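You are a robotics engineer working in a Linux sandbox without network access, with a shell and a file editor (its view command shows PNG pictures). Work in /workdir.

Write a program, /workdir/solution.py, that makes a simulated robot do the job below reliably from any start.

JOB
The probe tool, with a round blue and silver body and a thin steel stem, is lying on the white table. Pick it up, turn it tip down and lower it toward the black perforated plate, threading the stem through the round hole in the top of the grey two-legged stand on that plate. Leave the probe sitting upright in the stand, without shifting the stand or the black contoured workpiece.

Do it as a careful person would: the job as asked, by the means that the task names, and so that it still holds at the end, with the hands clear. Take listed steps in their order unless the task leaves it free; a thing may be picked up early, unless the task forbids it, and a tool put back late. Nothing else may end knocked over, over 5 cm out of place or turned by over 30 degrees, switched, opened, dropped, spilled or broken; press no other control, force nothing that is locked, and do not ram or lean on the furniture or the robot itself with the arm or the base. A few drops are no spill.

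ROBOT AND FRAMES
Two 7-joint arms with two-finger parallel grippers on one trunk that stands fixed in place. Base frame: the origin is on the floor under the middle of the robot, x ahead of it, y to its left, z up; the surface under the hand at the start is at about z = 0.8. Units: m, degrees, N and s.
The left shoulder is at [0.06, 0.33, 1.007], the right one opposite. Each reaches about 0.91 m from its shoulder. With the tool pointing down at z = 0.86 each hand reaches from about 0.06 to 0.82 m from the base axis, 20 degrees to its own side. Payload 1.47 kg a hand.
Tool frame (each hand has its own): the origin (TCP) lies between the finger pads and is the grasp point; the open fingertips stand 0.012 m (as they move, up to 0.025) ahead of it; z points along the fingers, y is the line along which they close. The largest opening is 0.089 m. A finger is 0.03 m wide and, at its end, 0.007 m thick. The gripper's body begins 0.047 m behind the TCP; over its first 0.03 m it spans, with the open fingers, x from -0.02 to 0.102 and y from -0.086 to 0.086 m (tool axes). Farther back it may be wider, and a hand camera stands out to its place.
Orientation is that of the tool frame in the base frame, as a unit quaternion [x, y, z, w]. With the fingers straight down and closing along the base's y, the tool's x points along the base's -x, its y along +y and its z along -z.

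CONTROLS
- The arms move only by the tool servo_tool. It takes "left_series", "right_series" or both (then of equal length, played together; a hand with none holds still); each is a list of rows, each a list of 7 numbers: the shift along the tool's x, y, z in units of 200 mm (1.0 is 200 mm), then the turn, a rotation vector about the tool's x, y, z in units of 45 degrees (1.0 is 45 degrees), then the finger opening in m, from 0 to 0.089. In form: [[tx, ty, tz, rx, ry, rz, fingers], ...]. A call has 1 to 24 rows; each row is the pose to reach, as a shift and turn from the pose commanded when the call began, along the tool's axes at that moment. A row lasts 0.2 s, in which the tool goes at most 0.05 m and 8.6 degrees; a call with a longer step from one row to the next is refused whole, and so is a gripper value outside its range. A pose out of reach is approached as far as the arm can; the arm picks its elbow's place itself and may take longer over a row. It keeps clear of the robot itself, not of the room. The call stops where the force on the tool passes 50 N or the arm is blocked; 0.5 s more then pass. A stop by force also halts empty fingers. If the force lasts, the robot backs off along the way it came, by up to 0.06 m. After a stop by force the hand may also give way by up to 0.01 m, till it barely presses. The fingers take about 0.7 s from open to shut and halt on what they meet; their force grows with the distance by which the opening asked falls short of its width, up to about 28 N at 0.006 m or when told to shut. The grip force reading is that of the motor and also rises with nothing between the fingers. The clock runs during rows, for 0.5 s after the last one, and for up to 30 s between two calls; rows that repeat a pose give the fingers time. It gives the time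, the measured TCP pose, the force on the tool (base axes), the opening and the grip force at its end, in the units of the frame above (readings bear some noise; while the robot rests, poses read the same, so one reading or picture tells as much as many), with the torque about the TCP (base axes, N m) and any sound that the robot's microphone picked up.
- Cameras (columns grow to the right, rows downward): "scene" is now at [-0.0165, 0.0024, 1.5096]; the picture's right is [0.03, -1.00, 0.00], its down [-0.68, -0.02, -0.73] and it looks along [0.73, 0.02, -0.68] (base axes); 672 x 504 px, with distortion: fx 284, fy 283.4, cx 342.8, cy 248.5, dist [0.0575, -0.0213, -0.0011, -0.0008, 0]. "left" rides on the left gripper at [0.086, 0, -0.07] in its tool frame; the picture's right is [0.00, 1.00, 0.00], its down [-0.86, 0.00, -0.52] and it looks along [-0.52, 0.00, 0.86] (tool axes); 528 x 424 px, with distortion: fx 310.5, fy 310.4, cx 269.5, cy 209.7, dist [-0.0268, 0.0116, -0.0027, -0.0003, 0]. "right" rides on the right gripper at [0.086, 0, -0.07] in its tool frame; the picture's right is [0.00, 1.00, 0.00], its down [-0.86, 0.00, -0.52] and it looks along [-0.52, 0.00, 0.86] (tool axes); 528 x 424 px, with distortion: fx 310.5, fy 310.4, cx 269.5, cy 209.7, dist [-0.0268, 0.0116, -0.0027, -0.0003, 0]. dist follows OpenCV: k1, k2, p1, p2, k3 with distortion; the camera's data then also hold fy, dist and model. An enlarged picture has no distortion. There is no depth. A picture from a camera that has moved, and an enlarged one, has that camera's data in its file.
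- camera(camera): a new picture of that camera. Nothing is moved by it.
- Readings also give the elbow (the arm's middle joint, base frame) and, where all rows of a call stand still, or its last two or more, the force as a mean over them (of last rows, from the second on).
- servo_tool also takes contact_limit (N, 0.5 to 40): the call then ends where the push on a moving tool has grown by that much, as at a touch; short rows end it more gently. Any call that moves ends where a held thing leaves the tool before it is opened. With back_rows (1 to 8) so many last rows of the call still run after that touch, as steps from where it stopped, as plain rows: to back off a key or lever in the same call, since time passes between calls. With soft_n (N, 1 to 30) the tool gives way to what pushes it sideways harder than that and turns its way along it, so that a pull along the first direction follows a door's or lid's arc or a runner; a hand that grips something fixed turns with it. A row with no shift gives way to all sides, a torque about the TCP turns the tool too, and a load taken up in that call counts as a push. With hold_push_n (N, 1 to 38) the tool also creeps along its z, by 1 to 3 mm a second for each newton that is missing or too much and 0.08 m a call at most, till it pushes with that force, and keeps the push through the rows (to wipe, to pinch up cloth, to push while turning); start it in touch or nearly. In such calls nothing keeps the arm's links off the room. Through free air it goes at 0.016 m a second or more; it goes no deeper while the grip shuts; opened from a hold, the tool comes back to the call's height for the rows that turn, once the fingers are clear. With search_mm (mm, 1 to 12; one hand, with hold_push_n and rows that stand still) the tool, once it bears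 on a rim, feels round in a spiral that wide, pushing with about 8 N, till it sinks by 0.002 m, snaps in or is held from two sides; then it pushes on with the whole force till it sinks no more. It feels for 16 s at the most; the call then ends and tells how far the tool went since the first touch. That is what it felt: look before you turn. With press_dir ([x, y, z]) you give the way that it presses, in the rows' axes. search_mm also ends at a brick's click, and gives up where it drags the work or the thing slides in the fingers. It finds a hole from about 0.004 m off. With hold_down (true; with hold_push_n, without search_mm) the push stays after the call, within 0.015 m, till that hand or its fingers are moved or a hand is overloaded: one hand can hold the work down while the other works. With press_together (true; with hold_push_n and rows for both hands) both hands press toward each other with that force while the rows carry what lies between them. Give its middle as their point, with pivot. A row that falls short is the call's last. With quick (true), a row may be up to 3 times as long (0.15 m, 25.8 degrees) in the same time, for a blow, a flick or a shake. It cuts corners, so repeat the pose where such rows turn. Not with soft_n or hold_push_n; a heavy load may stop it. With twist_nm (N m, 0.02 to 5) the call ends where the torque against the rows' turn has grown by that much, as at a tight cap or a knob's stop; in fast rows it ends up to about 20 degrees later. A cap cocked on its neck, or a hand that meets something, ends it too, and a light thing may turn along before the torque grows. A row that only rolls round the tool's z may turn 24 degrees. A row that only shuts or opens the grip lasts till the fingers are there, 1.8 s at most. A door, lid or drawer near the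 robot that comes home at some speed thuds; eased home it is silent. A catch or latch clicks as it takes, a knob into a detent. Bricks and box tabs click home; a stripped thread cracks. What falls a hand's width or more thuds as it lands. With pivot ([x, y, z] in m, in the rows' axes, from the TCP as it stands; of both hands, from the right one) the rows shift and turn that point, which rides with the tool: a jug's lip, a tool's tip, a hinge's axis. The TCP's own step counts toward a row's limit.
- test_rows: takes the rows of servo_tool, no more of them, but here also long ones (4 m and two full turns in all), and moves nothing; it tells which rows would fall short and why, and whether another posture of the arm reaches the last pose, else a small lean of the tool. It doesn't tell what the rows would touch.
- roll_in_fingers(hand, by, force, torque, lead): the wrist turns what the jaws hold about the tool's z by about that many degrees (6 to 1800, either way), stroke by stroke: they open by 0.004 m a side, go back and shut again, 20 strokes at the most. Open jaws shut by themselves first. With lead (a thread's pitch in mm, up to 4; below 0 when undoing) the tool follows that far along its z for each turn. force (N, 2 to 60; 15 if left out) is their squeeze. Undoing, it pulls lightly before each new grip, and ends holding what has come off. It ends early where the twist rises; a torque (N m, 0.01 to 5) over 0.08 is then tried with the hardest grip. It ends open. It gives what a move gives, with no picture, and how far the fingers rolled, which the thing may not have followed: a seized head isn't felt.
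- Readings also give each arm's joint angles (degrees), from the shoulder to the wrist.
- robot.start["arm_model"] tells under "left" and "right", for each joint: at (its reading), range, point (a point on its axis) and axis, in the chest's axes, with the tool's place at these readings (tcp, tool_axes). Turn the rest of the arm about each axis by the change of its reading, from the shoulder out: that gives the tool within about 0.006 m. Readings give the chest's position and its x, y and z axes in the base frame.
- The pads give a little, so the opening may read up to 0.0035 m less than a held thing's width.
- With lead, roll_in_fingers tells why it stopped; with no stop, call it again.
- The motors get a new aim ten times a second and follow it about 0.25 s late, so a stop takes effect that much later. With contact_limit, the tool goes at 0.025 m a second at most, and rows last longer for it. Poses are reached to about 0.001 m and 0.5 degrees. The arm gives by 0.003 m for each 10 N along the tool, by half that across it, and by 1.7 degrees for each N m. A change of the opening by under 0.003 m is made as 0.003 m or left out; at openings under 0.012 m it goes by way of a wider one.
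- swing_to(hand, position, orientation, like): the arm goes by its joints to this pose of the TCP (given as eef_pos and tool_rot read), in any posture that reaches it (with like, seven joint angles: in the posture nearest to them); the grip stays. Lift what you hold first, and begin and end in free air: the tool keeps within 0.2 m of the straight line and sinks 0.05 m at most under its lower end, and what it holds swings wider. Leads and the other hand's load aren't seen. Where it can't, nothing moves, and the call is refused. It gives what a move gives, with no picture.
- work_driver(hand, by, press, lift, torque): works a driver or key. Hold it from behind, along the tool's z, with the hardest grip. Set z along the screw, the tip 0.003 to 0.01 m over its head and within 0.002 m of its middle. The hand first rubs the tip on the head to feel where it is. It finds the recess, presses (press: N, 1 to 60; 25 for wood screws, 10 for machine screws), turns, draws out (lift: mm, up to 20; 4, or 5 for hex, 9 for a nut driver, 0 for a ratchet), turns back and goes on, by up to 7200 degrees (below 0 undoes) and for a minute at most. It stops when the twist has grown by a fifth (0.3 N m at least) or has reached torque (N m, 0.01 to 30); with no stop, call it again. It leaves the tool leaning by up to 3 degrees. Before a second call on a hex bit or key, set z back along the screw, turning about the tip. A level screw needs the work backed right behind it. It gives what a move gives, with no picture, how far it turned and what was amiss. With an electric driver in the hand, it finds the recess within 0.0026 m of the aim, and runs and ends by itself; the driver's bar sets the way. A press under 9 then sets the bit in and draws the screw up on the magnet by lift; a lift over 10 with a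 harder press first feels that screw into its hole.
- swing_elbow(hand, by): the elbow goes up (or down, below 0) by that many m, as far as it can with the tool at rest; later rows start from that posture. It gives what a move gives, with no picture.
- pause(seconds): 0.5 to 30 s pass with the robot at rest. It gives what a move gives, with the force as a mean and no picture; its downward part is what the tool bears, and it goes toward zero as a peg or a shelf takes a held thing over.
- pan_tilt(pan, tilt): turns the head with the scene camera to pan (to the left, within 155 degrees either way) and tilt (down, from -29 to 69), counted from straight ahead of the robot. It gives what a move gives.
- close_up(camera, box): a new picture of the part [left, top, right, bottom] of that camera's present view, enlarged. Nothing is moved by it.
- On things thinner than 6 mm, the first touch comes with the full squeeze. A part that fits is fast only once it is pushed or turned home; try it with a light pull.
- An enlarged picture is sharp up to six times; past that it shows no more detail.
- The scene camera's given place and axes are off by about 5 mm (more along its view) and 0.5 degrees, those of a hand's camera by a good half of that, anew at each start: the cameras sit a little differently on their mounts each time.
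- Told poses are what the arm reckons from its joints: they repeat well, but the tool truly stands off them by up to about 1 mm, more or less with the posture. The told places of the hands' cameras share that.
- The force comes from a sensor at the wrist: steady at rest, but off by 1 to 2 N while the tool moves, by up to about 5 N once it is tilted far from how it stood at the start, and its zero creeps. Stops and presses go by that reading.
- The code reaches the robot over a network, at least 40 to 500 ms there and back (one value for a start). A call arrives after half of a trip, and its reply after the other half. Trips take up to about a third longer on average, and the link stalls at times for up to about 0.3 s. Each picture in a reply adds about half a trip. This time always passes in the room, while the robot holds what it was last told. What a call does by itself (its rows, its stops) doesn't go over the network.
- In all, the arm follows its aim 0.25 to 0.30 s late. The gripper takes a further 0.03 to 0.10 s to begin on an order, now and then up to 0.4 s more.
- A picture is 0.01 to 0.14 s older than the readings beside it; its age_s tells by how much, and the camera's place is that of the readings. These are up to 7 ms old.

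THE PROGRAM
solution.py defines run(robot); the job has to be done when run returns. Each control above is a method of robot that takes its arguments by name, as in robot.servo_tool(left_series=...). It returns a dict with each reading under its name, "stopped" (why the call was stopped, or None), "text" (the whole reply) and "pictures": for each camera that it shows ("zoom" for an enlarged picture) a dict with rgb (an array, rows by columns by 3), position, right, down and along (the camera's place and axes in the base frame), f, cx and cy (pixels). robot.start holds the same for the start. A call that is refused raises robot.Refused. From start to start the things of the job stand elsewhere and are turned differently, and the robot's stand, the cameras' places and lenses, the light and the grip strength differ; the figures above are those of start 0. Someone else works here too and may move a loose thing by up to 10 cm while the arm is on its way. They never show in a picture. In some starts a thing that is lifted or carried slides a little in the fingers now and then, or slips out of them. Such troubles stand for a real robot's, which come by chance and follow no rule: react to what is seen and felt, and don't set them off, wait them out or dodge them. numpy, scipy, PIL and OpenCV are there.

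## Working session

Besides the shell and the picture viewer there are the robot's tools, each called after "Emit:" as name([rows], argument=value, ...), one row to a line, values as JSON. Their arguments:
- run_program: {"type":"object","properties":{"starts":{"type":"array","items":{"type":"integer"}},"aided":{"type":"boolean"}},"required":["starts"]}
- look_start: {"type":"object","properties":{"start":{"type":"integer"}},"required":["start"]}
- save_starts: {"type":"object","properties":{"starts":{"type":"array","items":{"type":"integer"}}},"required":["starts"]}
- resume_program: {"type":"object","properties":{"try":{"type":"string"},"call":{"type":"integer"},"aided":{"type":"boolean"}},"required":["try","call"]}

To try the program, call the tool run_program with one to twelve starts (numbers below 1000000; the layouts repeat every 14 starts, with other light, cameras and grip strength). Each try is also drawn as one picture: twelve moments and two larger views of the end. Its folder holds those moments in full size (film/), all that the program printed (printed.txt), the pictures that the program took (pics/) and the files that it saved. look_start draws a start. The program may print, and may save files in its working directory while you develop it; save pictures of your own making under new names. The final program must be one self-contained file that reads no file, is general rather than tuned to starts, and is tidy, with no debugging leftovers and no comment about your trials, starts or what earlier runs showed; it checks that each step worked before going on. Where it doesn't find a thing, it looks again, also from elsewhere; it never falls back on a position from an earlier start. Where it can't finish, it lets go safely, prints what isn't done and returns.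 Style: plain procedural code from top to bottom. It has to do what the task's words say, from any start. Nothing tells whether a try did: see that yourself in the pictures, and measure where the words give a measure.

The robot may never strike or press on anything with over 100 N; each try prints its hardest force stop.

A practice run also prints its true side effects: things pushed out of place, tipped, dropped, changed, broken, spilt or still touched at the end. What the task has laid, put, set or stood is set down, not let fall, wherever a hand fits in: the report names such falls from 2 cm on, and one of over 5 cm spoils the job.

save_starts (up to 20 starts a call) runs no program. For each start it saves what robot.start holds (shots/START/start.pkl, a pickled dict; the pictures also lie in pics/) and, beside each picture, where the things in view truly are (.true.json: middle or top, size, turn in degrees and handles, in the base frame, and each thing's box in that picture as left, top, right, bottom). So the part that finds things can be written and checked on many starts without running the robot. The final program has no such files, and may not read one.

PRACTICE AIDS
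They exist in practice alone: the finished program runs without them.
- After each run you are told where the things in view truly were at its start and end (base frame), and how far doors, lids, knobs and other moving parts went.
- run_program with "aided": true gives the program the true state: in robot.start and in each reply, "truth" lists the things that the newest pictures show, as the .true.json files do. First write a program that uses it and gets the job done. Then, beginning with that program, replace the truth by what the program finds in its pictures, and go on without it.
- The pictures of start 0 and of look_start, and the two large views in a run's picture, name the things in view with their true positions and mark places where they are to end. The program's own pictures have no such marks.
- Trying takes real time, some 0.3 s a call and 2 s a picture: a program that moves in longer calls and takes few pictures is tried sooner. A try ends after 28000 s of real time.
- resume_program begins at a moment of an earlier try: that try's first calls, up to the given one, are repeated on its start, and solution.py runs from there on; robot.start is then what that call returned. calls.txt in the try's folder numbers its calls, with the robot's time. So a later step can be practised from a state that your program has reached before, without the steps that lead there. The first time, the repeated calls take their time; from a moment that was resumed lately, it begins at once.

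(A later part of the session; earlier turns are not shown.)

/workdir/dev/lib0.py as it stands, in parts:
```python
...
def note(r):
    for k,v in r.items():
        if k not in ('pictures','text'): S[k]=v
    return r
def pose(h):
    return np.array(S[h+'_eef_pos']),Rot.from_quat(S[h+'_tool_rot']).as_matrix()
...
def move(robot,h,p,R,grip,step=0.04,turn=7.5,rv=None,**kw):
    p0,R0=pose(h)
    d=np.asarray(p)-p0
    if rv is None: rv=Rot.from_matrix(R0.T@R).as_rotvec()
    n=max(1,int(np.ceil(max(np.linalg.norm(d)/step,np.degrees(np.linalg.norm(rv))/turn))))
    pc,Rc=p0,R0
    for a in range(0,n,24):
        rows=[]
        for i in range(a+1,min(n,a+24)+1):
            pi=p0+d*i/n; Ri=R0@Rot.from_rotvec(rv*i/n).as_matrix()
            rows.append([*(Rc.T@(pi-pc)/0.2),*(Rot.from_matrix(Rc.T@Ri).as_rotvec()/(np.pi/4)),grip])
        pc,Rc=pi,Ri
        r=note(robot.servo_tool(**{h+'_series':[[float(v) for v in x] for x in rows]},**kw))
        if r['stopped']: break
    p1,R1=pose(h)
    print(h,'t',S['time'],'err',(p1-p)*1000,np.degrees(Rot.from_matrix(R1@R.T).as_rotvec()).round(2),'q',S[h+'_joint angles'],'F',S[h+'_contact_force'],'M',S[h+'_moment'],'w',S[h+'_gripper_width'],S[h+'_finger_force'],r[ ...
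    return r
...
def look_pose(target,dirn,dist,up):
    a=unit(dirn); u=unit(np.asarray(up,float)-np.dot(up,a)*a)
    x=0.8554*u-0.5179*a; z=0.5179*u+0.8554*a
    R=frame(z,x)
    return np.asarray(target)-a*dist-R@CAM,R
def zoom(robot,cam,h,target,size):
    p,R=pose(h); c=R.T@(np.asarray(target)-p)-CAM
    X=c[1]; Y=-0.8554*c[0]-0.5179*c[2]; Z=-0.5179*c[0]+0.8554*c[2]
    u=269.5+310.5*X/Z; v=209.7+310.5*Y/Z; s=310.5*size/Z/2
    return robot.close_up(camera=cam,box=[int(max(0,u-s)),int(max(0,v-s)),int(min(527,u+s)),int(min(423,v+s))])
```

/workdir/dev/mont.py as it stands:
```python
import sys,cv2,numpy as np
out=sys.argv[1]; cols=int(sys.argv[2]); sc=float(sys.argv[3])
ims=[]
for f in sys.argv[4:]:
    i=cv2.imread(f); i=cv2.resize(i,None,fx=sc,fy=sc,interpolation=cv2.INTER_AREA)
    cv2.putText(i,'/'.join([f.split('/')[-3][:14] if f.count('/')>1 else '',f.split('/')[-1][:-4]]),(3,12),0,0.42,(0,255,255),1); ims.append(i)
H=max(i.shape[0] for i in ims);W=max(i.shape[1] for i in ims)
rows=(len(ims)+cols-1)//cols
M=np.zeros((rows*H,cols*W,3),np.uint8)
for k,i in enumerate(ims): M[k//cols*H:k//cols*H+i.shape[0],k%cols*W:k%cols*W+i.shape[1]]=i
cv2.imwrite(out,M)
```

Emit:
run_program(starts=[1,2,3,6,12,13], aided=true)

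```text
start 1: the program ran to its end; ended at 44 s after 21 calls; force stops 0; side effects: none; picture: runs/005_start1/film.png
truly, at the start (base frame, m): probe tool middle [0.392, 0.0, 0.832], turned -90.0 degrees; probe stand middle [0.878, 0.148, 0.898], turned 24.0 degrees; black contour workpiece middle [0.87, 0.32, 0.836], turned -89.0 degrees; probe power button middle [0.466, 0.0, 0.865], slid to -0.0 (shut 0.0, open 0.002); probe roller middle [0.305, 0.0, 0.832], turned to -0.0 degrees (shut 0.0, open 360.0)
truly, at the end (base frame, m): probe tool middle [0.878, 0.148, 0.931], turned -112.0 degrees; probe stand middle [0.878, 0.148, 0.898], turned 24.0 degrees; black contour workpiece middle [0.87, 0.32, 0.836], turned -89.0 degrees; probe power button middle [0.848, 0.16, 1.006], slid to -0.0 (shut 0.0, open 0.002); probe roller middle [0.878, 0.147, 0.845], turned to -0.2 degrees (shut 0.0, open 360.0); hexagon clamp bolt middle [0.838, 0.262, 0.827], turned -89.0 degrees; black breadboard middle [0.85, 0.3, 0.808], turned -89.0 degrees; square clamp bolt middle [0.936, 0.364, 0.827], turned -89.0 degrees
truly, parts that move: probe power button slides from 0 (shut) to 2 (open) mm: -0 at the start, -0 to -0 on the way, -0 at the end; probe roller turns from 0 (shut) to 360 (open) degrees: -0 at the start, -0.2 to -0 on the way, -0.2 at the end
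ned body in hand [-4.9406 -0.5512  2.8194] axis [-0.998  -0.0038  0.0633] stand [0.878, 0.148, 0.898]
left t 21.4 err [0.7 1.5 0.4] [-0.11 -0.14  0.45] q [-2.8, 50.7, 16.5, 62.4, -37.3, -23.5, 22.0] F [-0.5, -0.9, -3.2] M [0.07, 0.17, 0.3] w 0.0631 28.5 None
    over body in hand [-4.5537 -0.4096  3.0658] axis [-0.9982 -0.0012  0.0595] stand [0.878, 0.148, 0.898]
right t 26.1 err [ 0.4063  0.2438 -0.6099] [0.05 0.19 0.2 ] q [24.9, 37.0, -18.2, 87.5, 127.9, 65.5, -129.5] F [-0.1, 0.1, 0.0] M [0.06, 0.02, 0.03] w 0.0889 0.0 None
    seen body in hand [-4.3737 -1.7548  3.1144] axis [-0.998   0.0095  0.063 ] stand [0.878, 0.148, 0.898]
left t 27.7 err [-0.2991  0.5995 -0.4445] [-0.05 -0.2  -0.  ] q [-5.5, 48.2, 20.8, 64.3, -41.9, -17.9, 23.4] F [-0.7, -1.4, -3.2] M [0.08, 0.17, 0.38] w 0.0631 27.7 None
    aligned body in hand [-4.8834 -0.5071  3.9568] axis [-0.9985 -0.0008  0.0552] stand [0.878, 0.148, 0.898]
left t 33.0 err [-0.4991 -1.3005  0.6555] [ 0.14  0.35 -0.09] q [2.0, 54.4, 7.9, 70.6, -28.9, -32.2, 16.9] F [-0.9, -1.2, -2.9] M [0.1, 0.21, 0.34] w 0.0631 27.5 None
    threaded body in hand [-4.9759 -1.3712  3.7288] axis [-0.9985  0.003   0.0544] stand [0.878, 0.148, 0.898]
left t 33.8 err [ 0.2918  0.6332 -0.3878] [ 0.04 -0.13 -0.1 ] q [1.8, 54.7, 7.8, 70.4, -29.0, -32.8, 16.8] F [-1.0, -1.2, -3.1] M [0.11, 0.19, 0.35] w 0.0631 27.5 None
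    threaded body in hand [-4.6018 -0.8059  3.6103] axis [-0.9984  0.0003  0.0568] stand [0.878, 0.148, 0.898]
left t 38.1 err [ 0.2918 -0.1668 11.4122] [-0.02 -0.04 -0.  ] q [2.9, 59.4, 6.6, 69.8, -26.2, -36.8, 14.2] F [-0.6, -1.3, -1.0] M [0.05, 0.19, 0.37] w 0.0631 27.6 stopped in row 18 (left hand): the force on the tool changed by as much as was asked; the commanded pose now lies on the row's line, as far along as the tool got
    seated body in hand [-8.4336 -0.2759  3.1384] axis [-0.9976 -0.0055  0.0686] stand [0.878, 0.148, 0.898]
[-0.71, -1.49, -1.66]
left t 40.6 err [0.  0.  0.1] [0. 0. 0.] q [2.9, 59.4, 6.6, 69.8, -26.3, -36.7, 14.2] F [-1.0, -1.2, 0.8] M [0.08, 0.15, 0.35] w 0.0889 0.0 None
left t 41.5 err [ 0.   0.  -0.1] [0. 0. 0.] q [2.9, 59.4, 6.6, 69.8, -26.3, -36.7, 14.2] F [-0.9, -1.2, 0.8] M [0.08, 0.15, 0.34] w 0.0889 0.1 None
    open body in hand [-9.336  -2.1725  3.3389] axis [-0.9976  0.0202  0.0667] stand [0.878, 0.148, 0.898]
left t 43.8 err [ 0.4843 -0.2177 -0.3759] [-0.01 -0.08 -0.02] q [1.2, 37.1, 2.7, 107.9, -23.6, -53.2, 11.2] F [-0.8, -1.1, 1.0] M [0.08, 0.17, 0.34] w 0.0889 0.0 None

start 2: the program ran to its end; ended at 43 s after 21 calls; force stops 0; side effects: none; picture: runs/005_start2/film.png
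truly, at the start (base frame, m): probe tool middle [0.391, -0.05, 0.832], turned -90.0 degrees; probe stand middle [0.804, 0.081, 0.898], turned 36.0 degrees; black contour workpiece middle [0.87, 0.27, 0.836], turned -89.0 degrees; probe power button middle [0.466, -0.05, 0.865], slid to -0.0 (shut 0.0, open 0.002); probe roller middle [0.305, -0.05, 0.832], turned to -0.0 degrees (shut 0.0, open 360.0)
truly, at the end (base frame, m): probe tool middle [0.805, 0.082, 0.931], turned -114.0 degrees; probe stand middle [0.804, 0.081, 0.898], turned 36.0 degrees; black contour workpiece middle [0.87, 0.27, 0.836], turned -89.0 degrees; probe power button middle [0.775, 0.095, 1.006], slid to -0.0 (shut 0.0, open 0.002); probe roller middle [0.805, 0.082, 0.845], turned to 0.3 degrees (shut 0.0, open 360.0); hexagon clamp bolt middle [0.838, 0.212, 0.827], turned -89.0 degrees; black breadboard middle [0.85, 0.25, 0.808], turned -89.0 degrees; square clamp bolt middle [0.936, 0.314, 0.827], turned -89.0 degrees
truly, parts that move: probe power button slides from 0 (shut) to 2 (open) mm: -0 at the start, -0 to -0 on the way, -0 at the end; probe roller turns from 0 (shut) to 360 (open) degrees: -0 at the start, -0.2 to 0.3 on the way, 0.3 at the end
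  0.3208  8.2641] axis [-0.9975 -0.0008  0.071 ] stand [0.804, 0.081, 0.898]
left t 20.9 err [-0.2  0.   0.6] [ 0.   -0.   -0.16] q [-3.4, 38.1, 23.3, 86.3, -25.4, -31.3, 7.7] F [-0.3, 0.2, -3.8] M [0.06, 0.13, 0.0] w 0.0632 27.7 None
    over body in hand [-4.8819  1.3846  6.7613] axis [-0.9962 -0.0083  0.0868] stand [0.804, 0.081, 0.898]
right t 25.6 err [-0.5937 -0.3562 -0.4099] [-0.19 -0.04  0.23] q [27.2, 22.6, -25.6, 110.4, 124.3, 74.6, -134.7] F [0.7, -0.7, 0.3] M [-0.1, 0.04, 0.15] w 0.0888 0.0 None
    seen body in hand [-5.1588 -0.6339  7.3521] axis [-0.9965  0.0073  0.0832] stand [0.804, 0.081, 0.898]
left t 28.0 err [ 0.0755 -0.617  -0.3481] [ 0.26 -0.13  0.2 ] q [-6.1, 34.4, 25.5, 88.1, -28.6, -24.6, 10.2] F [0.1, 0.2, -3.9] M [0.05, 0.1, -0.02] w 0.0632 27.9 None
    aligned body in hand [-4.874   0.0624  6.6264] axis [-0.9961 -0.0032  0.088 ] stand [0.804, 0.081, 0.898]
left t 33.3 err [-0.0245 -0.517   0.1519] [-0.14 -0.03  0.14] q [-0.7, 43.3, 18.8, 92.8, -22.5, -38.6, 3.3] F [-0.3, 0.3, -3.8] M [0.04, 0.11, 0.0] w 0.0632 27.4 None
    threaded body in hand [-5.2979 -0.2138  7.609 ] axis [-0.9966  0.0055  0.0816] stand [0.804, 0.081, 0.898]
left t 34.2 err [ 0.1888 -0.1017  0.5888] [-0.22 -0.01  0.07] q [-0.9, 43.2, 18.9, 92.9, -22.8, -38.5, 3.5] F [-0.2, -0.2, -4.4] M [0.0, 0.03, 0.05] w 0.0632 28.1 None
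    threaded body in hand [-8.9434 -1.0311  7.3891] axis [-0.9952  0.0087  0.097 ] stand [0.804, 0.081, 0.898]
left t 36.6 err [-0.0112 -0.4017 41.4888] [-0.24 -0.09  0.08] q [-0.3, 45.0, 18.3, 92.9, -22.2, -40.4, 2.6] F [0.4, -0.1, -2.2] M [-0.03, 0.04, -0.01] w 0.0632 27.6 stopped in row 8 (left hand): the force on the tool changed by as much as was asked; the commanded pose now lies on the row's line, as far along as the tool got
    seated body in hand [-8.7703  0.2485  8.2873] axis [-0.9959 -0.0011  0.09  ] stand [0.804, 0.081, 0.898]
[0.31, -0.29, -2.67]
left t 39.7 err [ 0.   0.9 -1.2] [0.52 0.04 0.14] q [-0.3, 44.9, 18.2, 93.0, -22.4, -40.2, 2.4] F [0.0, 0.0, 0.1] M [0.01, 0.07, 0.01] w 0.0888 0.1 None
left t 40.7 err [-0.4 -0.1  0.4] [-0.17  0.05 -0.35] q [-0.7, 45.1, 18.7, 92.8, -22.9, -40.3, 3.0] F [0.1, 0.1, 0.0] M [0.01, 0.05, -0.02] w 0.0888 0.1 None
    open body in hand [-40.0694  -2.2273  10.8561] axis [-0.9969  0.0015  0.0792] stand [0.804, 0.081, 0.898]
left t 42.2 err [ 0.2482  0.0891 -0.6804] [-0.26 -0.01 -0.25] q [-8.0, 25.3, 17.9, 122.6, -25.3, -52.0, 6.4] F [-0.1, 0.2, -0.2] M [0.01, 0.03, -0.02] w 0.0888 0.0 None

start 3: the program ran to its end; ended at 42 s after 21 calls; force stops 0; side effects: none; picture: runs/005_start3/film.png
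truly, at the start (base frame, m): probe tool middle [0.391, -0.05, 0.832], turned -90.0 degrees; probe stand middle [0.852, 0.086, 0.898], turned 78.0 degrees; black contour workpiece middle [0.87, 0.27, 0.836], turned -89.0 degrees
truly, at the end (base frame, m): probe tool middle [0.851, 0.085, 0.931], turned -114.0 degrees; probe stand middle [0.852, 0.086, 0.898], turned 78.0 degrees; black contour workpiece middle [0.87, 0.27, 0.836], turned -89.0 degrees; probe power button middle [0.822, 0.098, 1.006], slid to -0.0 (shut 0.0, open 0.002); probe roller middle [0.852, 0.085, 0.845], turned to -0.1 degrees (shut 0.0, open 360.0); hexagon clamp bolt middle [0.838, 0.212, 0.827], turned -89.0 degrees; black breadboard middle [0.85, 0.25, 0.808], turned -89.0 degrees; square clamp bolt middle [0.936, 0.314, 0.827], turned -89.0 degrees
truly, parts that move: probe power button slides from 0 (shut) to 2 (open) mm: -0 at the start, -0 to -0 on the way, -0 at the end; probe roller turns from 0 (shut) to 360 (open) degrees: -0 at the start, -0.3 to -0 on the way, -0.1 at the end
ne
    turned body in hand [ 0.2902 -0.4364 -2.0874] axis [-0.9999  0.0049  0.0155] stand [0.852, 0.086, 0.898]
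left t 20.1 err [ 0.2  0.7 -0.9] [ 0.   -0.    0.15] q [-5.3, 49.2, 31.8, 71.0, -24.0, -23.1, -1.5] F [0.7, -0.5, -2.8] M [0.01, 0.12, 0.0] w 0.0632 27.9 None
    over body in hand [-0.11   -0.0996 -2.3625] axis [-0.9999  0.0051  0.0156] stand [0.852, 0.086, 0.898]
right t 24.6 err [ 0.2063 -1.1562  0.6901] [ 0.04 -0.1   0.23] q [22.5, 30.8, -21.8, 98.0, 124.6, 72.9, -130.8] F [-1.1, 1.8, 1.4] M [-0.15, 0.1, -0.28] w 0.0889 0.0 None
    seen body in hand [-0.5006 -0.3095 -0.4936] axis [-1.     -0.0003  0.0014] stand [0.852, 0.086, 0.898]
left t 26.1 err [ 0.4 -0.3 -0.1] [0. 0. 0.] q [-5.0, 49.1, 31.8, 70.7, -23.9, -22.8, -1.6] F [1.0, -0.4, -3.7] M [-0.02, 0.02, -0.02] w 0.0632 27.7 None
    aligned body in hand [-0.4009  0.4958 -0.5324] axis [-1.     -0.0003  0.0014] stand [0.852, 0.086, 0.898]
left t 31.4 err [ 0.  -0.2 -0.1] [0. 0. 0.] q [-3.0, 58.2, 27.7, 73.8, -23.4, -35.0, -4.5] F [0.7, -0.7, -3.3] M [0.01, 0.09, 0.02] w 0.0632 28.0 None
    threaded body in hand [-0.4073 -0.8006 -1.866 ] axis [-0.9999  0.01    0.0067] stand [0.852, 0.086, 0.898]
left t 32.4 err [0.     0.0604 0.095 ] [0. 0. 0.] q [-2.9, 58.4, 27.8, 73.3, -23.4, -34.8, -4.5] F [0.2, -0.8, -3.0] M [0.02, 0.12, 0.07] w 0.0632 27.3 None
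    threaded body in hand [ 0.498   0.1446 -1.386 ] axis [-1.     -0.0003  0.0014] stand [0.852, 0.086, 0.898]
left t 36.3 err [-0.2     0.3604 19.595 ] [ 0.04  0.16 -0.  ] q [-2.3, 62.6, 27.1, 72.3, -24.1, -37.7, -5.2] F [0.5, 0.2, -3.1] M [0.0, 0.13, -0.07] w 0.0632 28.0 stopped in row 16 (left hand): the force on the tool changed by as much as was asked; the commanded pose now lies on the row's line, as far along as the tool got
    seated body in hand [-0.0047  0.321  -1.0709] axis [-1.     -0.001   0.0041] stand [0.852, 0.086, 0.898]
[-0.09, -0.11, -3.21]
left t 38.8 err [0.  0.1 0.1] [ 0.08 -0.02  0.08] q [-2.2, 62.7, 27.0, 72.1, -24.2, -37.8, -5.2] F [0.6, -0.4, 0.5] M [-0.01, 0.06, -0.02] w 0.0889 0.0 None
left t 39.8 err [-0.2 -1.2  0. ] [ 0.02  0.08 -0.02] q [-2.1, 62.8, 27.0, 72.1, -24.0, -37.8, -5.3] F [0.7, -0.5, 0.6] M [-0.01, 0.07, 0.0] w 0.0889 0.0 None
    open body in hand [-12.5094   0.1357  -3.1216] axis [-0.9999 -0.0056  0.0117] stand [0.852, 0.086, 0.898]
left t 41.4 err [ 0.1469  1.1723 -1.1   ] [ 0.02  0.08 -0.02] q [-11.0, 42.0, 25.0, 109.3, -22.2, -54.9, -4.2] F [0.7, -0.6, 0.5] M [-0.02, 0.05, 0.03] w 0.0889 0.1 None

start 6: the program ran to its end; ended at 40 s after 21 calls; force stops 0; side effects: none; picture: runs/005_start6/film.png
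truly, at the start (base frame, m): probe tool middle [0.391, -0.05, 0.832], turned -90.0 degrees; probe stand middle [0.908, 0.09, 0.898], turned -151.0 degrees; black contour workpiece middle [0.87, 0.27, 0.836], turned -89.0 degrees; probe power button middle [0.466, -0.05, 0.865], slid to -0.0 (shut 0.0, open 0.002); probe roller middle [0.305, -0.05, 0.832], turned to -0.0 degrees (shut 0.0, open 360.0)
truly, at the end (base frame, m): probe tool middle [0.908, 0.09, 0.931], turned -110.0 degrees; probe stand middle [0.908, 0.09, 0.898], turned -151.0 degrees; black contour workpiece middle [0.87, 0.27, 0.836], turned -89.0 degrees; probe power button middle [0.877, 0.101, 1.006], slid to -0.0 (shut 0.0, open 0.002); hexagon clamp bolt middle [0.838, 0.212, 0.827], turned -89.0 degrees; probe roller middle [0.908, 0.09, 0.845], turned to 0.4 degrees (shut 0.0, open 360.0); black breadboard middle [0.85, 0.25, 0.808], turned -89.0 degrees; square clamp bolt middle [0.936, 0.314, 0.827], turned -89.0 degrees; stepped steel weight middle [1.043, -0.378, 0.849], turned 60.0 degrees; thick steel weight middle [1.044, -0.379, 0.826], turned -20.0 degrees
truly, parts that move: probe power button slides from 0 (shut) to 2 (open) mm: -0 at the start, -0 to -0 on the way, -0 at the end; probe roller turns from 0 (shut) to 360 (open) degrees: -0 at the start, -0 to 0.4 on the way, 0.4 at the end
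 body in hand [0.6992 0.6304 0.4124] axis [-1.     -0.0072  0.0001] stand [0.908, 0.09, 0.898]
left t 19.6 err [ 1.  -0.4 -0.4] [-0.25 -0.36  0.15] q [-1.0, 74.9, 60.4, 31.1, -59.8, -1.7, 2.8] F [-2.6, 0.0, -5.9] M [-0.1, -0.23, 0.16] w 0.0631 27.5 None
    over body in hand [ 0.3978  0.9138 -0.5128] axis [-1.     -0.0062  0.003 ] stand [0.908, 0.09, 0.898]
right t 24.2 err [ 0.0063  1.3438 -0.6099] [ 0.03  0.09 -0.05] q [29.8, 45.0, -36.0, 82.6, 132.8, 76.0, -121.1] F [0.2, -0.3, 0.0] M [-0.02, -0.06, 0.03] w 0.0888 0.2 None
    seen body in hand [0.5925 1.1032 0.4782] axis [-1.     -0.0054  0.0059] stand [0.908, 0.09, 0.898]
left t 25.4 err [-0.2437 -0.6     0.4957] [-0.09  0.03  0.08] q [-1.9, 73.8, 58.8, 32.7, -60.3, -1.6, 5.5] F [-2.1, 0.3, -5.5] M [-0.07, -0.2, 0.08] w 0.0631 28.1 None
    aligned body in hand [ 0.0911  0.8879 -0.4619] axis [-1.     -0.0071  0.0056] stand [0.908, 0.09, 0.898]
left t 31.4 err [-0.2437  0.5    -0.5043] [-0.09  0.03 -0.08] q [0.4, 80.5, 37.9, 30.7, -63.4, -15.7, 24.1] F [-1.3, 0.1, -5.7] M [-0.1, -0.24, 0.09] w 0.0631 27.1 None
    threaded body in hand [1.1009 0.1805 1.2443] axis [-1.     -0.0021 -0.0047] stand [0.908, 0.09, 0.898]
left t 32.2 err [ 1.051  -0.5003 -0.0055] [-0.01  0.01 -0.  ] q [0.5, 80.6, 38.4, 30.6, -63.2, -15.5, 23.5] F [-1.4, 0.3, -5.8] M [-0.1, -0.25, 0.07] w 0.0631 27.1 None
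    threaded body in hand [ 0.1012 -0.1929  0.8613] axis [-1.     -0.0007 -0.0045] stand [0.908, 0.09, 0.898]
left t 34.4 err [ 0.251  -0.8003 38.4945] [ 0.22 -0.04  0.08] q [1.8, 82.6, 34.4, 28.2, -62.9, -17.3, 26.3] F [-0.8, -0.8, -5.9] M [-0.16, -0.3, 0.07] w 0.0631 28.1 stopped in row 8 (left hand): the force on the tool changed by as much as was asked; the commanded pose now lies on the row's line, as far along as the tool got
    seated body in hand [ 0.5984 -0.0026 -0.2277] axis [-1.     -0.0016  0.0069] stand [0.908, 0.09, 0.898]
[-0.85, -1.28, -4.57]
left t 37.3 err [-0.1  1.1 -1.2] [0. 0. 0.] q [1.6, 82.6, 34.3, 28.3, -62.9, -17.5, 26.4] F [-1.8, 0.2, -1.4] M [-0.09, -0.22, 0.1] w 0.0888 0.1 None
left t 38.1 err [-0.3 -1.3  0.1] [0. 0. 0.] q [1.8, 82.6, 34.7, 28.3, -62.6, -17.2, 25.8] F [-1.4, 0.5, -1.4] M [-0.08, -0.2, 0.03] w 0.0888 0.1 None
    open body in hand [-30.8915  -1.4697   0.7599] axis [-1.     -0.003   0.0066] stand [0.908, 0.09, 0.898]
left t 40.2 err [ 0.1953  1.5964 -0.3892] [ 0.08 -0.02 -0.08] q [-4.4, 45.4, 16.2, 95.0, -24.9, -47.7, 5.2] F [-1.4, 0.4, -1.3] M [-0.07, -0.2, 0.05] w 0.0888 0.0 None

start 12: the program ran to its end; ended at 42 s after 21 calls; force stops 0; side effects: none; picture: runs/005_start12/film.png
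truly, at the start (base frame, m): probe tool middle [0.391, -0.05, 0.832], turned -90.0 degrees; probe stand middle [0.912, 0.083, 0.898], turned -174.0 degrees; black contour workpiece middle [0.87, 0.27, 0.836], turned -89.0 degrees; probe power button middle [0.466, -0.05, 0.865], slid to -0.0 (shut 0.0, open 0.002); probe roller middle [0.305, -0.05, 0.832], turned to -0.0 degrees (shut 0.0, open 360.0)
truly, at the end (base frame, m): probe tool middle [0.92, 0.079, 0.954], turned -115.0 degrees; probe stand middle [0.912, 0.083, 0.898], turned -174.0 degrees; black contour workpiece middle [0.87, 0.27, 0.836], turned -89.0 degrees; probe power button middle [0.865, 0.098, 1.011], slid to -0.0 (shut 0.0, open 0.002); hexagon clamp bolt middle [0.838, 0.212, 0.827], turned -89.0 degrees; probe roller middle [0.953, 0.073, 0.874], turned to 2.9 degrees (shut 0.0, open 360.0); black breadboard middle [0.85, 0.25, 0.808], turned -89.0 degrees; square clamp bolt middle [0.936, 0.314, 0.827], turned -89.0 degrees
truly, parts that move: probe power button slides from 0 (shut) to 2 (open) mm: -0 at the start, -0 to -0 on the way, -0 at the end; probe roller turns from 0 (shut) to 360 (open) degrees: -0 at the start, -0.4 to 2.9 on the way, 2.9 at the end
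 7.9384] axis [-0.9968  0.0055  0.0802] stand [0.912, 0.083, 0.898]
left t 19.6 err [ 0.4  0.5 -0.9] [ 0.16 -0.04  0.18] q [2.9, 77.3, 65.4, 25.3, -53.8, 1.6, -8.9] F [0.2, -0.5, -5.3] M [-0.05, -0.12, 0.01] w 0.0632 27.6 None
    over body in hand [-6.3207 -0.6179  7.9856] axis [-0.9969  0.0035  0.0784] stand [0.912, 0.083, 0.898]
right t 25.0 err [-0.4937  1.0438  0.1901] [ 0.17  0.17 -0.05] q [28.1, 45.1, -34.8, 81.7, 132.1, 76.0, -120.8] F [0.0, 0.8, 0.6] M [-0.05, 0.03, -0.07] w 0.0888 0.1 None
    seen body in hand [-5.5562  1.0174  7.4988] axis [-0.9964 -0.012   0.0837] stand [0.912, 0.083, 0.898]
left t 26.7 err [-0.4777 -0.0492  1.3483] [ 0.06 -0.07 -0.01] q [-3.1, 70.5, 59.1, 35.1, -59.2, 4.4, 5.9] F [0.3, 0.1, -4.6] M [-0.05, -0.08, -0.05] w 0.0632 28.1 None
    aligned body in hand [-5.977   0.4321  6.6596] axis [-0.9961 -0.      0.0882] stand [0.912, 0.083, 0.898]
left t 32.2 err [-0.3777 -0.0492 -1.0517] [-0.1  -0.03 -0.01] q [-2.2, 75.9, 39.6, 35.6, -72.4, -10.6, 32.6] F [0.2, 0.1, -4.5] M [-0.02, -0.04, -0.02] w 0.0632 28.0 None
    threaded body in hand [-5.5914  0.4728  6.5377] axis [-0.9962 -0.0029  0.0875] stand [0.912, 0.083, 0.898]
left t 33.1 err [ 0.0972  0.6615 -0.0129] [-0.    0.03 -0.11] q [-2.5, 76.3, 41.9, 35.8, -71.5, -9.8, 29.5] F [-0.1, -0.1, -4.8] M [-0.03, -0.07, 0.03] w 0.0632 27.7 None
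    threaded body in hand [-5.4477 -0.4807  8.0268] axis [-0.9969  0.0031  0.079 ] stand [0.912, 0.083, 0.898]
left t 35.6 err [ 0.3972  0.0615 38.7871] [ 0.14 -0.08 -0.1 ] q [-1.3, 78.3, 39.7, 33.8, -71.3, -11.4, 30.6] F [0.1, -0.2, -2.5] M [-0.02, -0.1, 0.03] w 0.0632 27.9 stopped in row 9 (left hand): the force on the tool changed by as much as was asked; the commanded pose now lies on the row's line, as far along as the tool got
    seated body in hand [-6.3277  0.3882  7.2306] axis [-0.9961  0.0013  0.0885] stand [0.912, 0.083, 0.898]
[0.12, 0.03, -3.03]
left t 38.1 err [-0.1  0.6  2.6] [-0.03 -0.16  0.16] q [-1.4, 78.1, 39.7, 33.9, -71.3, -11.4, 30.7] F [-2.3, 0.6, -0.3] M [-0.01, -0.1, 0.03] w 0.0888 0.1 None
left t 39.1 err [-0.4  0.5  1.6] [0.04 0.16 0.16] q [-1.4, 77.7, 38.7, 34.1, -71.7, -11.4, 32.1] F [-4.0, 1.2, 1.3] M [0.02, -0.01, 0.03] w 0.0888 0.1 None
    open body in hand [-17.3239   5.3941  -7.9988] axis [-0.9141 -0.064   0.4003] stand [0.912, 0.083, 0.898]
left t 41.9 err [ 0.0073 -2.5803 -4.4694] [0.08 0.31 0.16] q [3.7, 40.6, 4.0, 94.5, -28.8, -42.5, 18.2] F [0.2, -0.1, -0.6] M [-0.04, -0.09, 0.01] w 0.0888 0.1 None

start 13: the program ran to its end; ended at 43 s after 21 calls; force stops 0; side effects: none; picture: runs/005_start13/film.png
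truly, at the start (base frame, m): probe tool middle [0.391, -0.05, 0.832], turned -90.0 degrees; probe stand middle [0.904, 0.091, 0.898], turned -167.0 degrees; black contour workpiece middle [0.87, 0.27, 0.836], turned -89.0 degrees; probe power button middle [0.466, -0.05, 0.865], slid to -0.0 (shut 0.0, open 0.002); probe roller middle [0.305, -0.05, 0.832], turned to -0.0 degrees (shut 0.0, open 360.0)
truly, at the end (base frame, m): probe tool middle [0.904, 0.09, 0.931], turned -116.0 degrees; probe stand middle [0.904, 0.091, 0.898], turned -167.0 degrees; black contour workpiece middle [0.87, 0.27, 0.836], turned -89.0 degrees; probe power button middle [0.874, 0.105, 1.006], slid to -0.0 (shut 0.0, open 0.002); hexagon clamp bolt middle [0.838, 0.212, 0.827], turned -89.0 degrees; probe roller middle [0.904, 0.09, 0.845], turned to -0.2 degrees (shut 0.0, open 360.0); black breadboard middle [0.85, 0.25, 0.808], turned -89.0 degrees; square clamp bolt middle [0.936, 0.314, 0.827], turned -89.0 degrees; stepped steel weight middle [1.043, -0.378, 0.849], turned 60.0 degrees
truly, parts that move: probe power button slides from 0 (shut) to 2 (open) mm: -0 at the start, -0 to -0 on the way, -0 at the end; probe roller turns from 0 (shut) to 360 (open) degrees: -0 at the start, -0.3 to -0 on the way, -0.2 at the end
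0.9992  0.002   0.0392] stand [0.904, 0.091, 0.898]
left t 19.7 err [ 0.5  0.3 -0.6] [ 0.    0.   -0.18] q [-3.1, 72.6, 56.2, 35.0, -61.8, -3.6, 9.2] F [-0.1, 1.4, -4.9] M [-0.05, -0.09, -0.15] w 0.0631 27.7 None
    over body in hand [-11.4999  -0.3813   2.109 ] axis [-0.9987  0.0005  0.0519] stand [0.904, 0.091, 0.898]
right t 25.0 err [-0.7937  0.3438  0.7901] [ 0.25  0.03 -0.05] q [30.0, 43.8, -35.6, 84.0, 132.6, 76.2, -121.8] F [0.1, -0.3, 0.7] M [-0.09, 0.05, 0.03] w 0.0888 0.1 None
    seen body in hand [-11.5999  -0.2937   1.9292] axis [-0.9987  0.0005  0.0519] stand [0.904, 0.091, 0.898]
left t 26.3 err [ 0.1217  0.2892 -0.3842] [ 0.27 -0.04 -0.01] q [-4.6, 69.6, 57.3, 37.5, -60.7, 1.3, 8.4] F [-0.3, 1.2, -4.7] M [-0.06, -0.09, -0.14] w 0.0631 27.6 None
    aligned body in hand [-11.24    -0.8281   1.5055] axis [-0.9986  0.0051  0.0534] stand [0.904, 0.091, 0.898]
left t 31.5 err [ 0.1217 -0.0108 -0.0842] [-0.16 -0.11 -0.08] q [-0.5, 75.3, 31.4, 32.8, -74.0, -14.4, 41.5] F [-0.4, 1.3, -4.9] M [-0.07, -0.1, -0.14] w 0.0631 27.8 None
    threaded body in hand [-11.5264  -0.2717   1.7772] axis [-0.9988 -0.0012  0.049 ] stand [0.904, 0.091, 0.898]
left t 32.4 err [-0.021  -0.0657  0.497 ] [-0.16 -0.11 -0.08] q [-0.6, 75.3, 31.4, 32.9, -74.0, -14.4, 41.5] F [-0.5, 1.3, -4.7] M [-0.06, -0.07, -0.15] w 0.0631 28.4 None
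    threaded body in hand [-11.029   -0.3609   1.7087] axis [-0.9988 -0.0012  0.049 ] stand [0.904, 0.091, 0.898]
left t 37.0 err [-0.621   0.3343  7.397 ] [ 0.02 -0.06 -0.1 ] q [2.5, 82.6, 24.0, 24.1, -74.9, -17.9, 48.1] F [-0.9, 1.4, -2.9] M [-0.08, -0.09, -0.12] w 0.0631 28.5 stopped in row 20 (left hand): the force on the tool changed by as much as was asked; the commanded pose now lies on the row's line, as far along as the tool got
    seated body in hand [-10.8899  -0.2392   2.44  ] axis [-0.9987  0.0012  0.0511] stand [0.904, 0.091, 0.898]
[-0.78, 0.95, -3.4]
left t 40.1 err [ 0.   0.2 -1.1] [0. 0. 0.] q [3.2, 82.9, 21.5, 22.2, -77.0, -17.4, 52.7] F [0.0, 1.2, -0.6] M [-0.07, -0.09, -0.15] w 0.0888 0.0 None
left t 40.9 err [-0.1  0.3  0.1] [0. 0. 0.] q [3.1, 82.7, 21.4, 22.4, -77.1, -17.4, 52.8] F [-0.1, 0.9, -0.6] M [-0.06, -0.09, -0.11] w 0.0888 0.0 None
    open body in hand [-12.1687  -0.0757   2.6337] axis [-0.9983  0.0057  0.0578] stand [0.904, 0.091, 0.898]
left t 43.3 err [ 0.569   0.3992 -0.0375] [-0.34 -0.   -0.17] q [10.0, 43.6, -5.3, 95.4, -26.1, -49.8, 20.3] F [-0.1, 0.9, -1.0] M [-0.09, -0.14, -0.1] w 0.0888 0.0 None
```

```bash
cd /workdir && cat > dev/util.py << 'EOF'
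import json,cv2,numpy as np
def load(path):
    d=json.load(open(path[:-4]+'.json')); d={k:(np.array(v,float) if isinstance(v,list) else v) for k,v in d.items()}
    d['rgb']=cv2.imread(path)[:,:,::-1].copy(); return d
def proj(p,P):
    c=(np.asarray(P)-p['position'])@np.array([p['right'],p['down'],p['along']]).T
    x,y=c[...,0]/c[...,2],c[...,1]/c[...,2]
    if 'dist' in p:
        k1,k2,p1,p2,k3=p['dist']; r=x*x+y*y; g=1+k1*r+k2*r*r+k3*r**3
        x,y=x*g+2*p1*x*y+p2*(r+2*x*x),y*g+p1*(r+2*y*y)+2*p2*x*y
    return np.stack([p['f']*x+p['cx'],p.get('fy',p['f'])*y+p['cy']],-1)
def rect(p,o,a,b,ra,rb,k=10,grid=10):
    A,B=np.meshgrid(np.arange(ra[0]*k,ra[1]*k)/k,np.arange(rb[0]*k,rb[1]*k)/k)
    uv=proj(p,np.asarray(o)+(A[...,None]*np.asarray(a)+B[...,None]*np.asarray(b))/1000).astype(np.float32)
    im=cv2.remap(p['rgb'][:,:,::-1].copy(),uv[...,0],uv[...,1],cv2.INTER_CUBIC)
    im=(255*(im/255.)**0.7).astype(np.uint8)
    for v in range(-300,300,grid):
        x=int((v-ra[0])*k); y=int((v-rb[0])*k)
        cv2.line(im,(x,0),(x,8),(0,0,255)); cv2.putText(im,str(v),(x-8,20),0,0.35,(0,0,255))
        cv2.line(im,(0,y),(8,y),(0,0,255)); cv2.putText(im,str(v),(10,y+4),0,0.35,(0,0,255))
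    return im
EOF
cat dev/lib0.py > solution.py; cat >> solution.py << 'EOF'
def run(robot):
    note(robot.start)
    T={t['name']:t for t in robot.start['truth']}
    c=np.array(T['probe tool']['centre']); s=np.array(T['probe stand']['centre']); s[2]=0.98
    p,R=pose('left'); move(robot,'left',[0.35,0.36,1.25],R,0.089)
    g=c+[0.074,0,0]
    for d in ([0,1,-0.5],[0,0.1,-1]):
      for t,sz in ((g,0.085),(g-[0.045,0,0],0.06),(g-[0.15,0,0],0.06)):
        pp,RR=look_pose(t,d,0.22,[0,1,1]); move(robot,'right',pp,RR,0.089)
        zoom(robot,'right','right',t,sz)
    pp,RR=look_pose(c,[0,0.1,-1],0.3,[0,1,1]); move(robot,'right',pp,RR,0.089)
    zoom(robot,'right','right',c,0.22)
    pp,RR=look_pose(g-[0.05,0,0],[1,0.0,-0.45],0.25,[0,0,1]); move(robot,'right',pp+[0,0,0.1],RR,0.089); move(robot,'right',pp,RR,0.089)
    zoom(robot,'right','right',g-[0.05,0,0],0.07)
    move(robot,'right',pp+[0,0,0.2],RR,0.089)
    for d,dist in (([1,0.3,-0.4],0.3),([0.6,0.6,-1.2],0.22),([0.4,1,-0.55],0.25),([0.1,1,-0.3],0.25)):
        pp,RR=look_pose(s,d,dist,[0,0,1]); move(robot,'right',pp,RR,0.089)
        zoom(robot,'right','right',s,0.1); zoom(robot,'right','right',s-[0,0,0.07],0.24)
EOF
sed -i "s/^    print(h,'t'/    print(file=open('log.txt','a'),*[h,'t'/; s/r\['stopped'\])$/r['stopped']])/" solution.py dev/lib0.py; grep -n "print(file" solution.py | cut -c1-80
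```

```text
31:    print(file=open('log.txt','a'),*[h,'t',S['time'],'err',(p1-p)*1000,np.deg
```

Emit:
run_program(starts=[0], aided=true)

```text
start 0: the program ran to its end; ended at 36 s after 31 calls; force stops 1, the hardest at 50 N; side effects: none; picture: runs/006_start0/film.png
truly, at the start (base frame, m): probe tool middle [0.391, -0.1, 0.832], turned -90.0 degrees; probe stand middle [0.813, 0.042, 0.898], turned -148.0 degrees; black contour workpiece middle [0.87, 0.22, 0.836], turned -89.0 degrees; probe power button middle [0.466, -0.1, 0.865], slid to -0.0 (shut 0.0, open 0.002); probe roller middle [0.305, -0.1, 0.832], turned to -0.0 degrees (shut 0.0, open 360.0)
truly, at the end (base frame, m): probe tool middle [0.391, -0.1, 0.832], turned -90.0 degrees; probe stand middle [0.813, 0.042, 0.898], turned -148.0 degrees; black contour workpiece middle [0.87, 0.22, 0.836], turned -89.0 degrees; hexagon clamp bolt middle [0.838, 0.162, 0.827], turned -89.0 degrees; probe power button middle [0.466, -0.1, 0.865], slid to -0.0 (shut 0.0, open 0.002); black breadboard middle [0.85, 0.2, 0.808], turned -89.0 degrees; stepped steel weight middle [1.043, -0.428, 0.849], turned 60.0 degrees; square clamp bolt middle [0.936, 0.264, 0.827], turned -89.0 degrees; thick steel weight middle [1.044, -0.429, 0.826], turned -20.0 degrees; flat steel weight middle [1.043, -0.428, 0.806], turned -90.0 degrees
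truly, parts that move: probe power button slides from 0 (shut) to 2 (open) mm: -0 at the start, -0 to -0 on the way, -0 at the end; probe roller turns from 0 (shut) to 360 (open) degrees: -0 at the start, -0 to -0 on the way, -0 at the end
```

```bash
cd /workdir && ls runs/006_start0; cut -c1-330 runs/006_start0/log.txt | sed -n '7,20p'; python3 dev/mont.py pics/a.png 4 0.7 runs/006_start0/pics/*zoom.png
```

```text
calls.txt
film
film.png
log.txt
pics
printed.txt
solution.py
right t 16.3 err [-0.     -0.2719  0.5074] [-0.14  0.1   0.21] q [-11.6, -41.8, 21.7, 159.6, 56.2, 69.2, -110.8] F [0.5, 0.1, -0.8] M [0.06, 0.08, 0.06] w 0.0888 0.0 None
right t 18.1 err [ 0.9    -0.8116  0.1045] [-0.14  0.21 -0.1 ] q [-17.0, -28.7, 20.0, 139.1, 48.5, 74.7, -105.4] F [0.6, 0.1, -1.1] M [0.08, 0.08, 0.04] w 0.0888 0.1 None
right t 21.4 err [ 70.7684 -32.      37.0858] [-26.54  26.47  46.56] q [34.2, -59.4, 14.8, 176.4, 103.1, 9.3, -107.5] F [0.2, -0.4, -2.2] M [0.24, -0.2, 0.06] w 0.0888 0.0 None
right t 23.3 err [ 57.4684 -25.4    111.0858] [-21.47  21.44  36.98] q [25.0, -59.2, 32.3, 175.0, 161.2, 10.3, -147.1] F [0.1, -0.7, -2.3] M [0.23, -0.26, 0.09] w 0.0888 0.0 None
right t 24.8 err [ 57.4684 -25.3    -89.1142] [-20.95  21.44  36.82] q [24.8, -59.3, 32.8, 175.0, 162.0, 10.4, -146.9] F [0.1, -0.7, -2.4] M [0.24, -0.27, 0.1] w 0.0888 0.0 None
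right t 26.6 err [-148.4825  -53.9847  -21.8295] [-12.34  10.28  10.13] q [-40.6, -89.0, 90.1, 154.5, 175.0, 42.4, -94.7] F [-0.1, -1.1, -2.5] M [0.18, -0.35, 0.14] w 0.0888 0.0 None
right t 29.6 err [-0.5726 -1.2726  1.4727] [-0.22 -0.05 -0.02] q [-105.3, -74.4, 83.8, 96.6, 137.3, 71.9, -77.2] F [-0.1, -0.3, -2.4] M [0.25, -0.25, 0.02] w 0.0888 0.0 None
right t 32.4 err [ 0.0539  0.8348 -0.1778] [ 0.08 -0.2  -0.19] q [-132.4, -69.3, 108.9, 90.6, 158.2, 104.8, -107.5] F [0.4, -0.7, -2.1] M [0.27, -0.12, 0.1] w 0.0888 0.0 None
right t 34.8 err [ 0.5424 -0.976  -0.0875] [ 0.14 -0.2   0.02] q [-166.6, -86.9, 122.4, 35.8, 162.5, 105.0, -102.7] F [0.8, -1.0, -1.5] M [0.17, -0.06, 0.13] w 0.0888 0.1 None
```

View /workdir/pics/a.png

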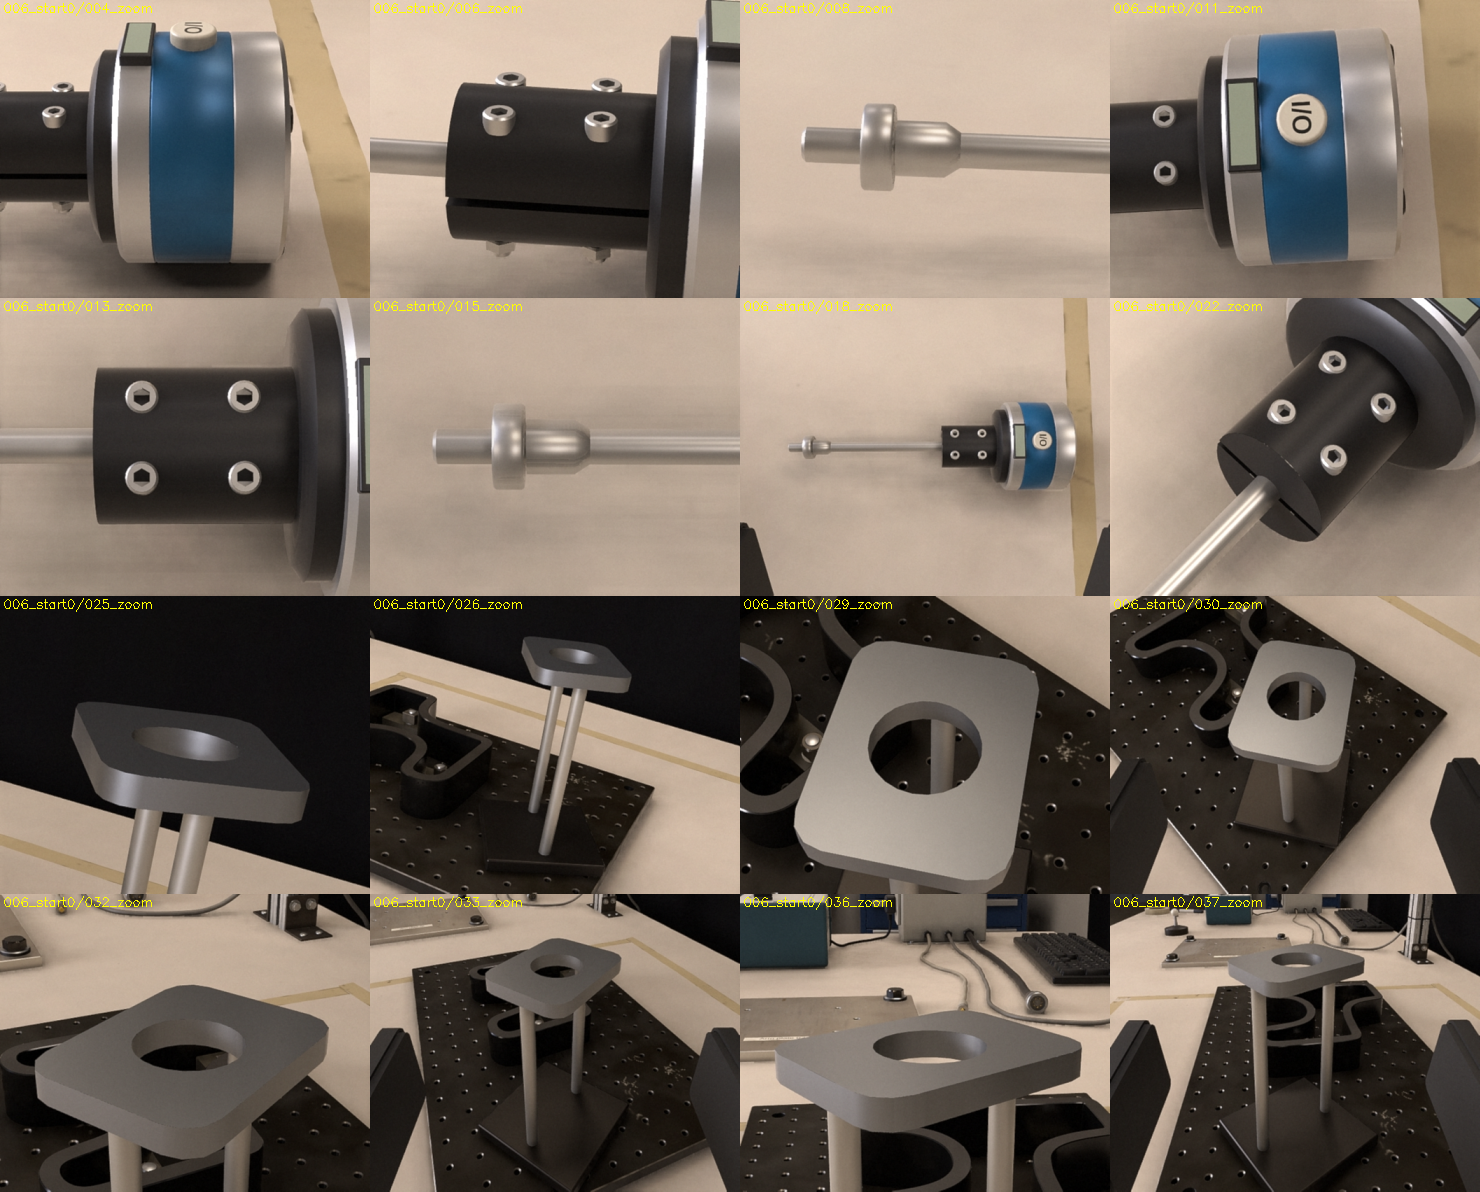

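```bash
cd /workdir && cut -c1-400 runs/006_start0/log.txt | grep -v "None$"; cut -c1-200 runs/006_start0/log.txt | sed -n '2,3p;16p'
cat > dev/r1.py << 'EOF'
import sys; sys.path.insert(0,'dev')
from util import *
D='runs/006_start0/pics/'
o=np.array([0.465,-0.1,0.832]); a=np.array([-1.,0,0])
ims=[]
for n,ra in (('011',(-35,45)),('013',(15,80)),('015',(125,190))):
    p=load(D+n+'_zoom.png'); v=o-p['position']; b=np.cross(a,v); b/=np.linalg.norm(b)
    ims.append(rect(p,o,a,b,ra,(-36,36),k=8,grid=5))
top=np.hstack(ims)
p=load(D+'029_zoom.png'); y=np.radians(-148)
i1=rect(p,[0.813,0.042,0.98],[np.cos(y),np.sin(y),0],[-np.sin(y),np.cos(y),0],(-50,50),(-42,42),k=8,grid=5)
p=load(D+'006_zoom.png'); v=o-p['position']; b=np.cross(a,v); b/=np.linalg.norm(b)
i2=rect(p,o,a,b,(10,80),(-42,42),k=8,grid=5)
bot=np.hstack([i1,i2]); bot=np.pad(bot,((0,0),(0,top.shape[1]-bot.shape[1]),(0,0)))
cv2.imwrite('pics/a.png',np.vstack([top,bot]))
EOF
python3 dev/r1.py
```

```text
right t 7.9 err [22.3    -2.4363  7.385 ] [-4.   -3.04  2.92] q [22.1, 46.1, -46.1, 124.8, 82.8, 124.9, -170.4] F [0.9, -0.1, -1.5] M [0.22, 0.01, 0.15] w 0.0888 0.1 stopped in row 2 (right hand): the force on the tool passed its limit at 50 N (the readings are from after the stop); the commanded pose is now the measured one
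right t 6.1 err [3.1    2.4637 8.085 ] [-3.02 -0.12  0.11] q [21.7, 47.7, -45.1, 122.6, 88.3, 125.2, -164.4] F [2.9, 3.9, 22.0] M [-2.28, 0.18, 0.27] w 0.0888 0.0 None
right t 7.9 err [22.3    -2.4363  7.385 ] [-4.   -3.04  2.92] q [22.1, 46.1, -46.1, 124.8, 82.8, 124.9, -170.4] F [0.9, -0.1, -1.5] M [0.22, 0.01, 0.15] w 0.0888 0.1 stopped in row 2 (right hand): the
```

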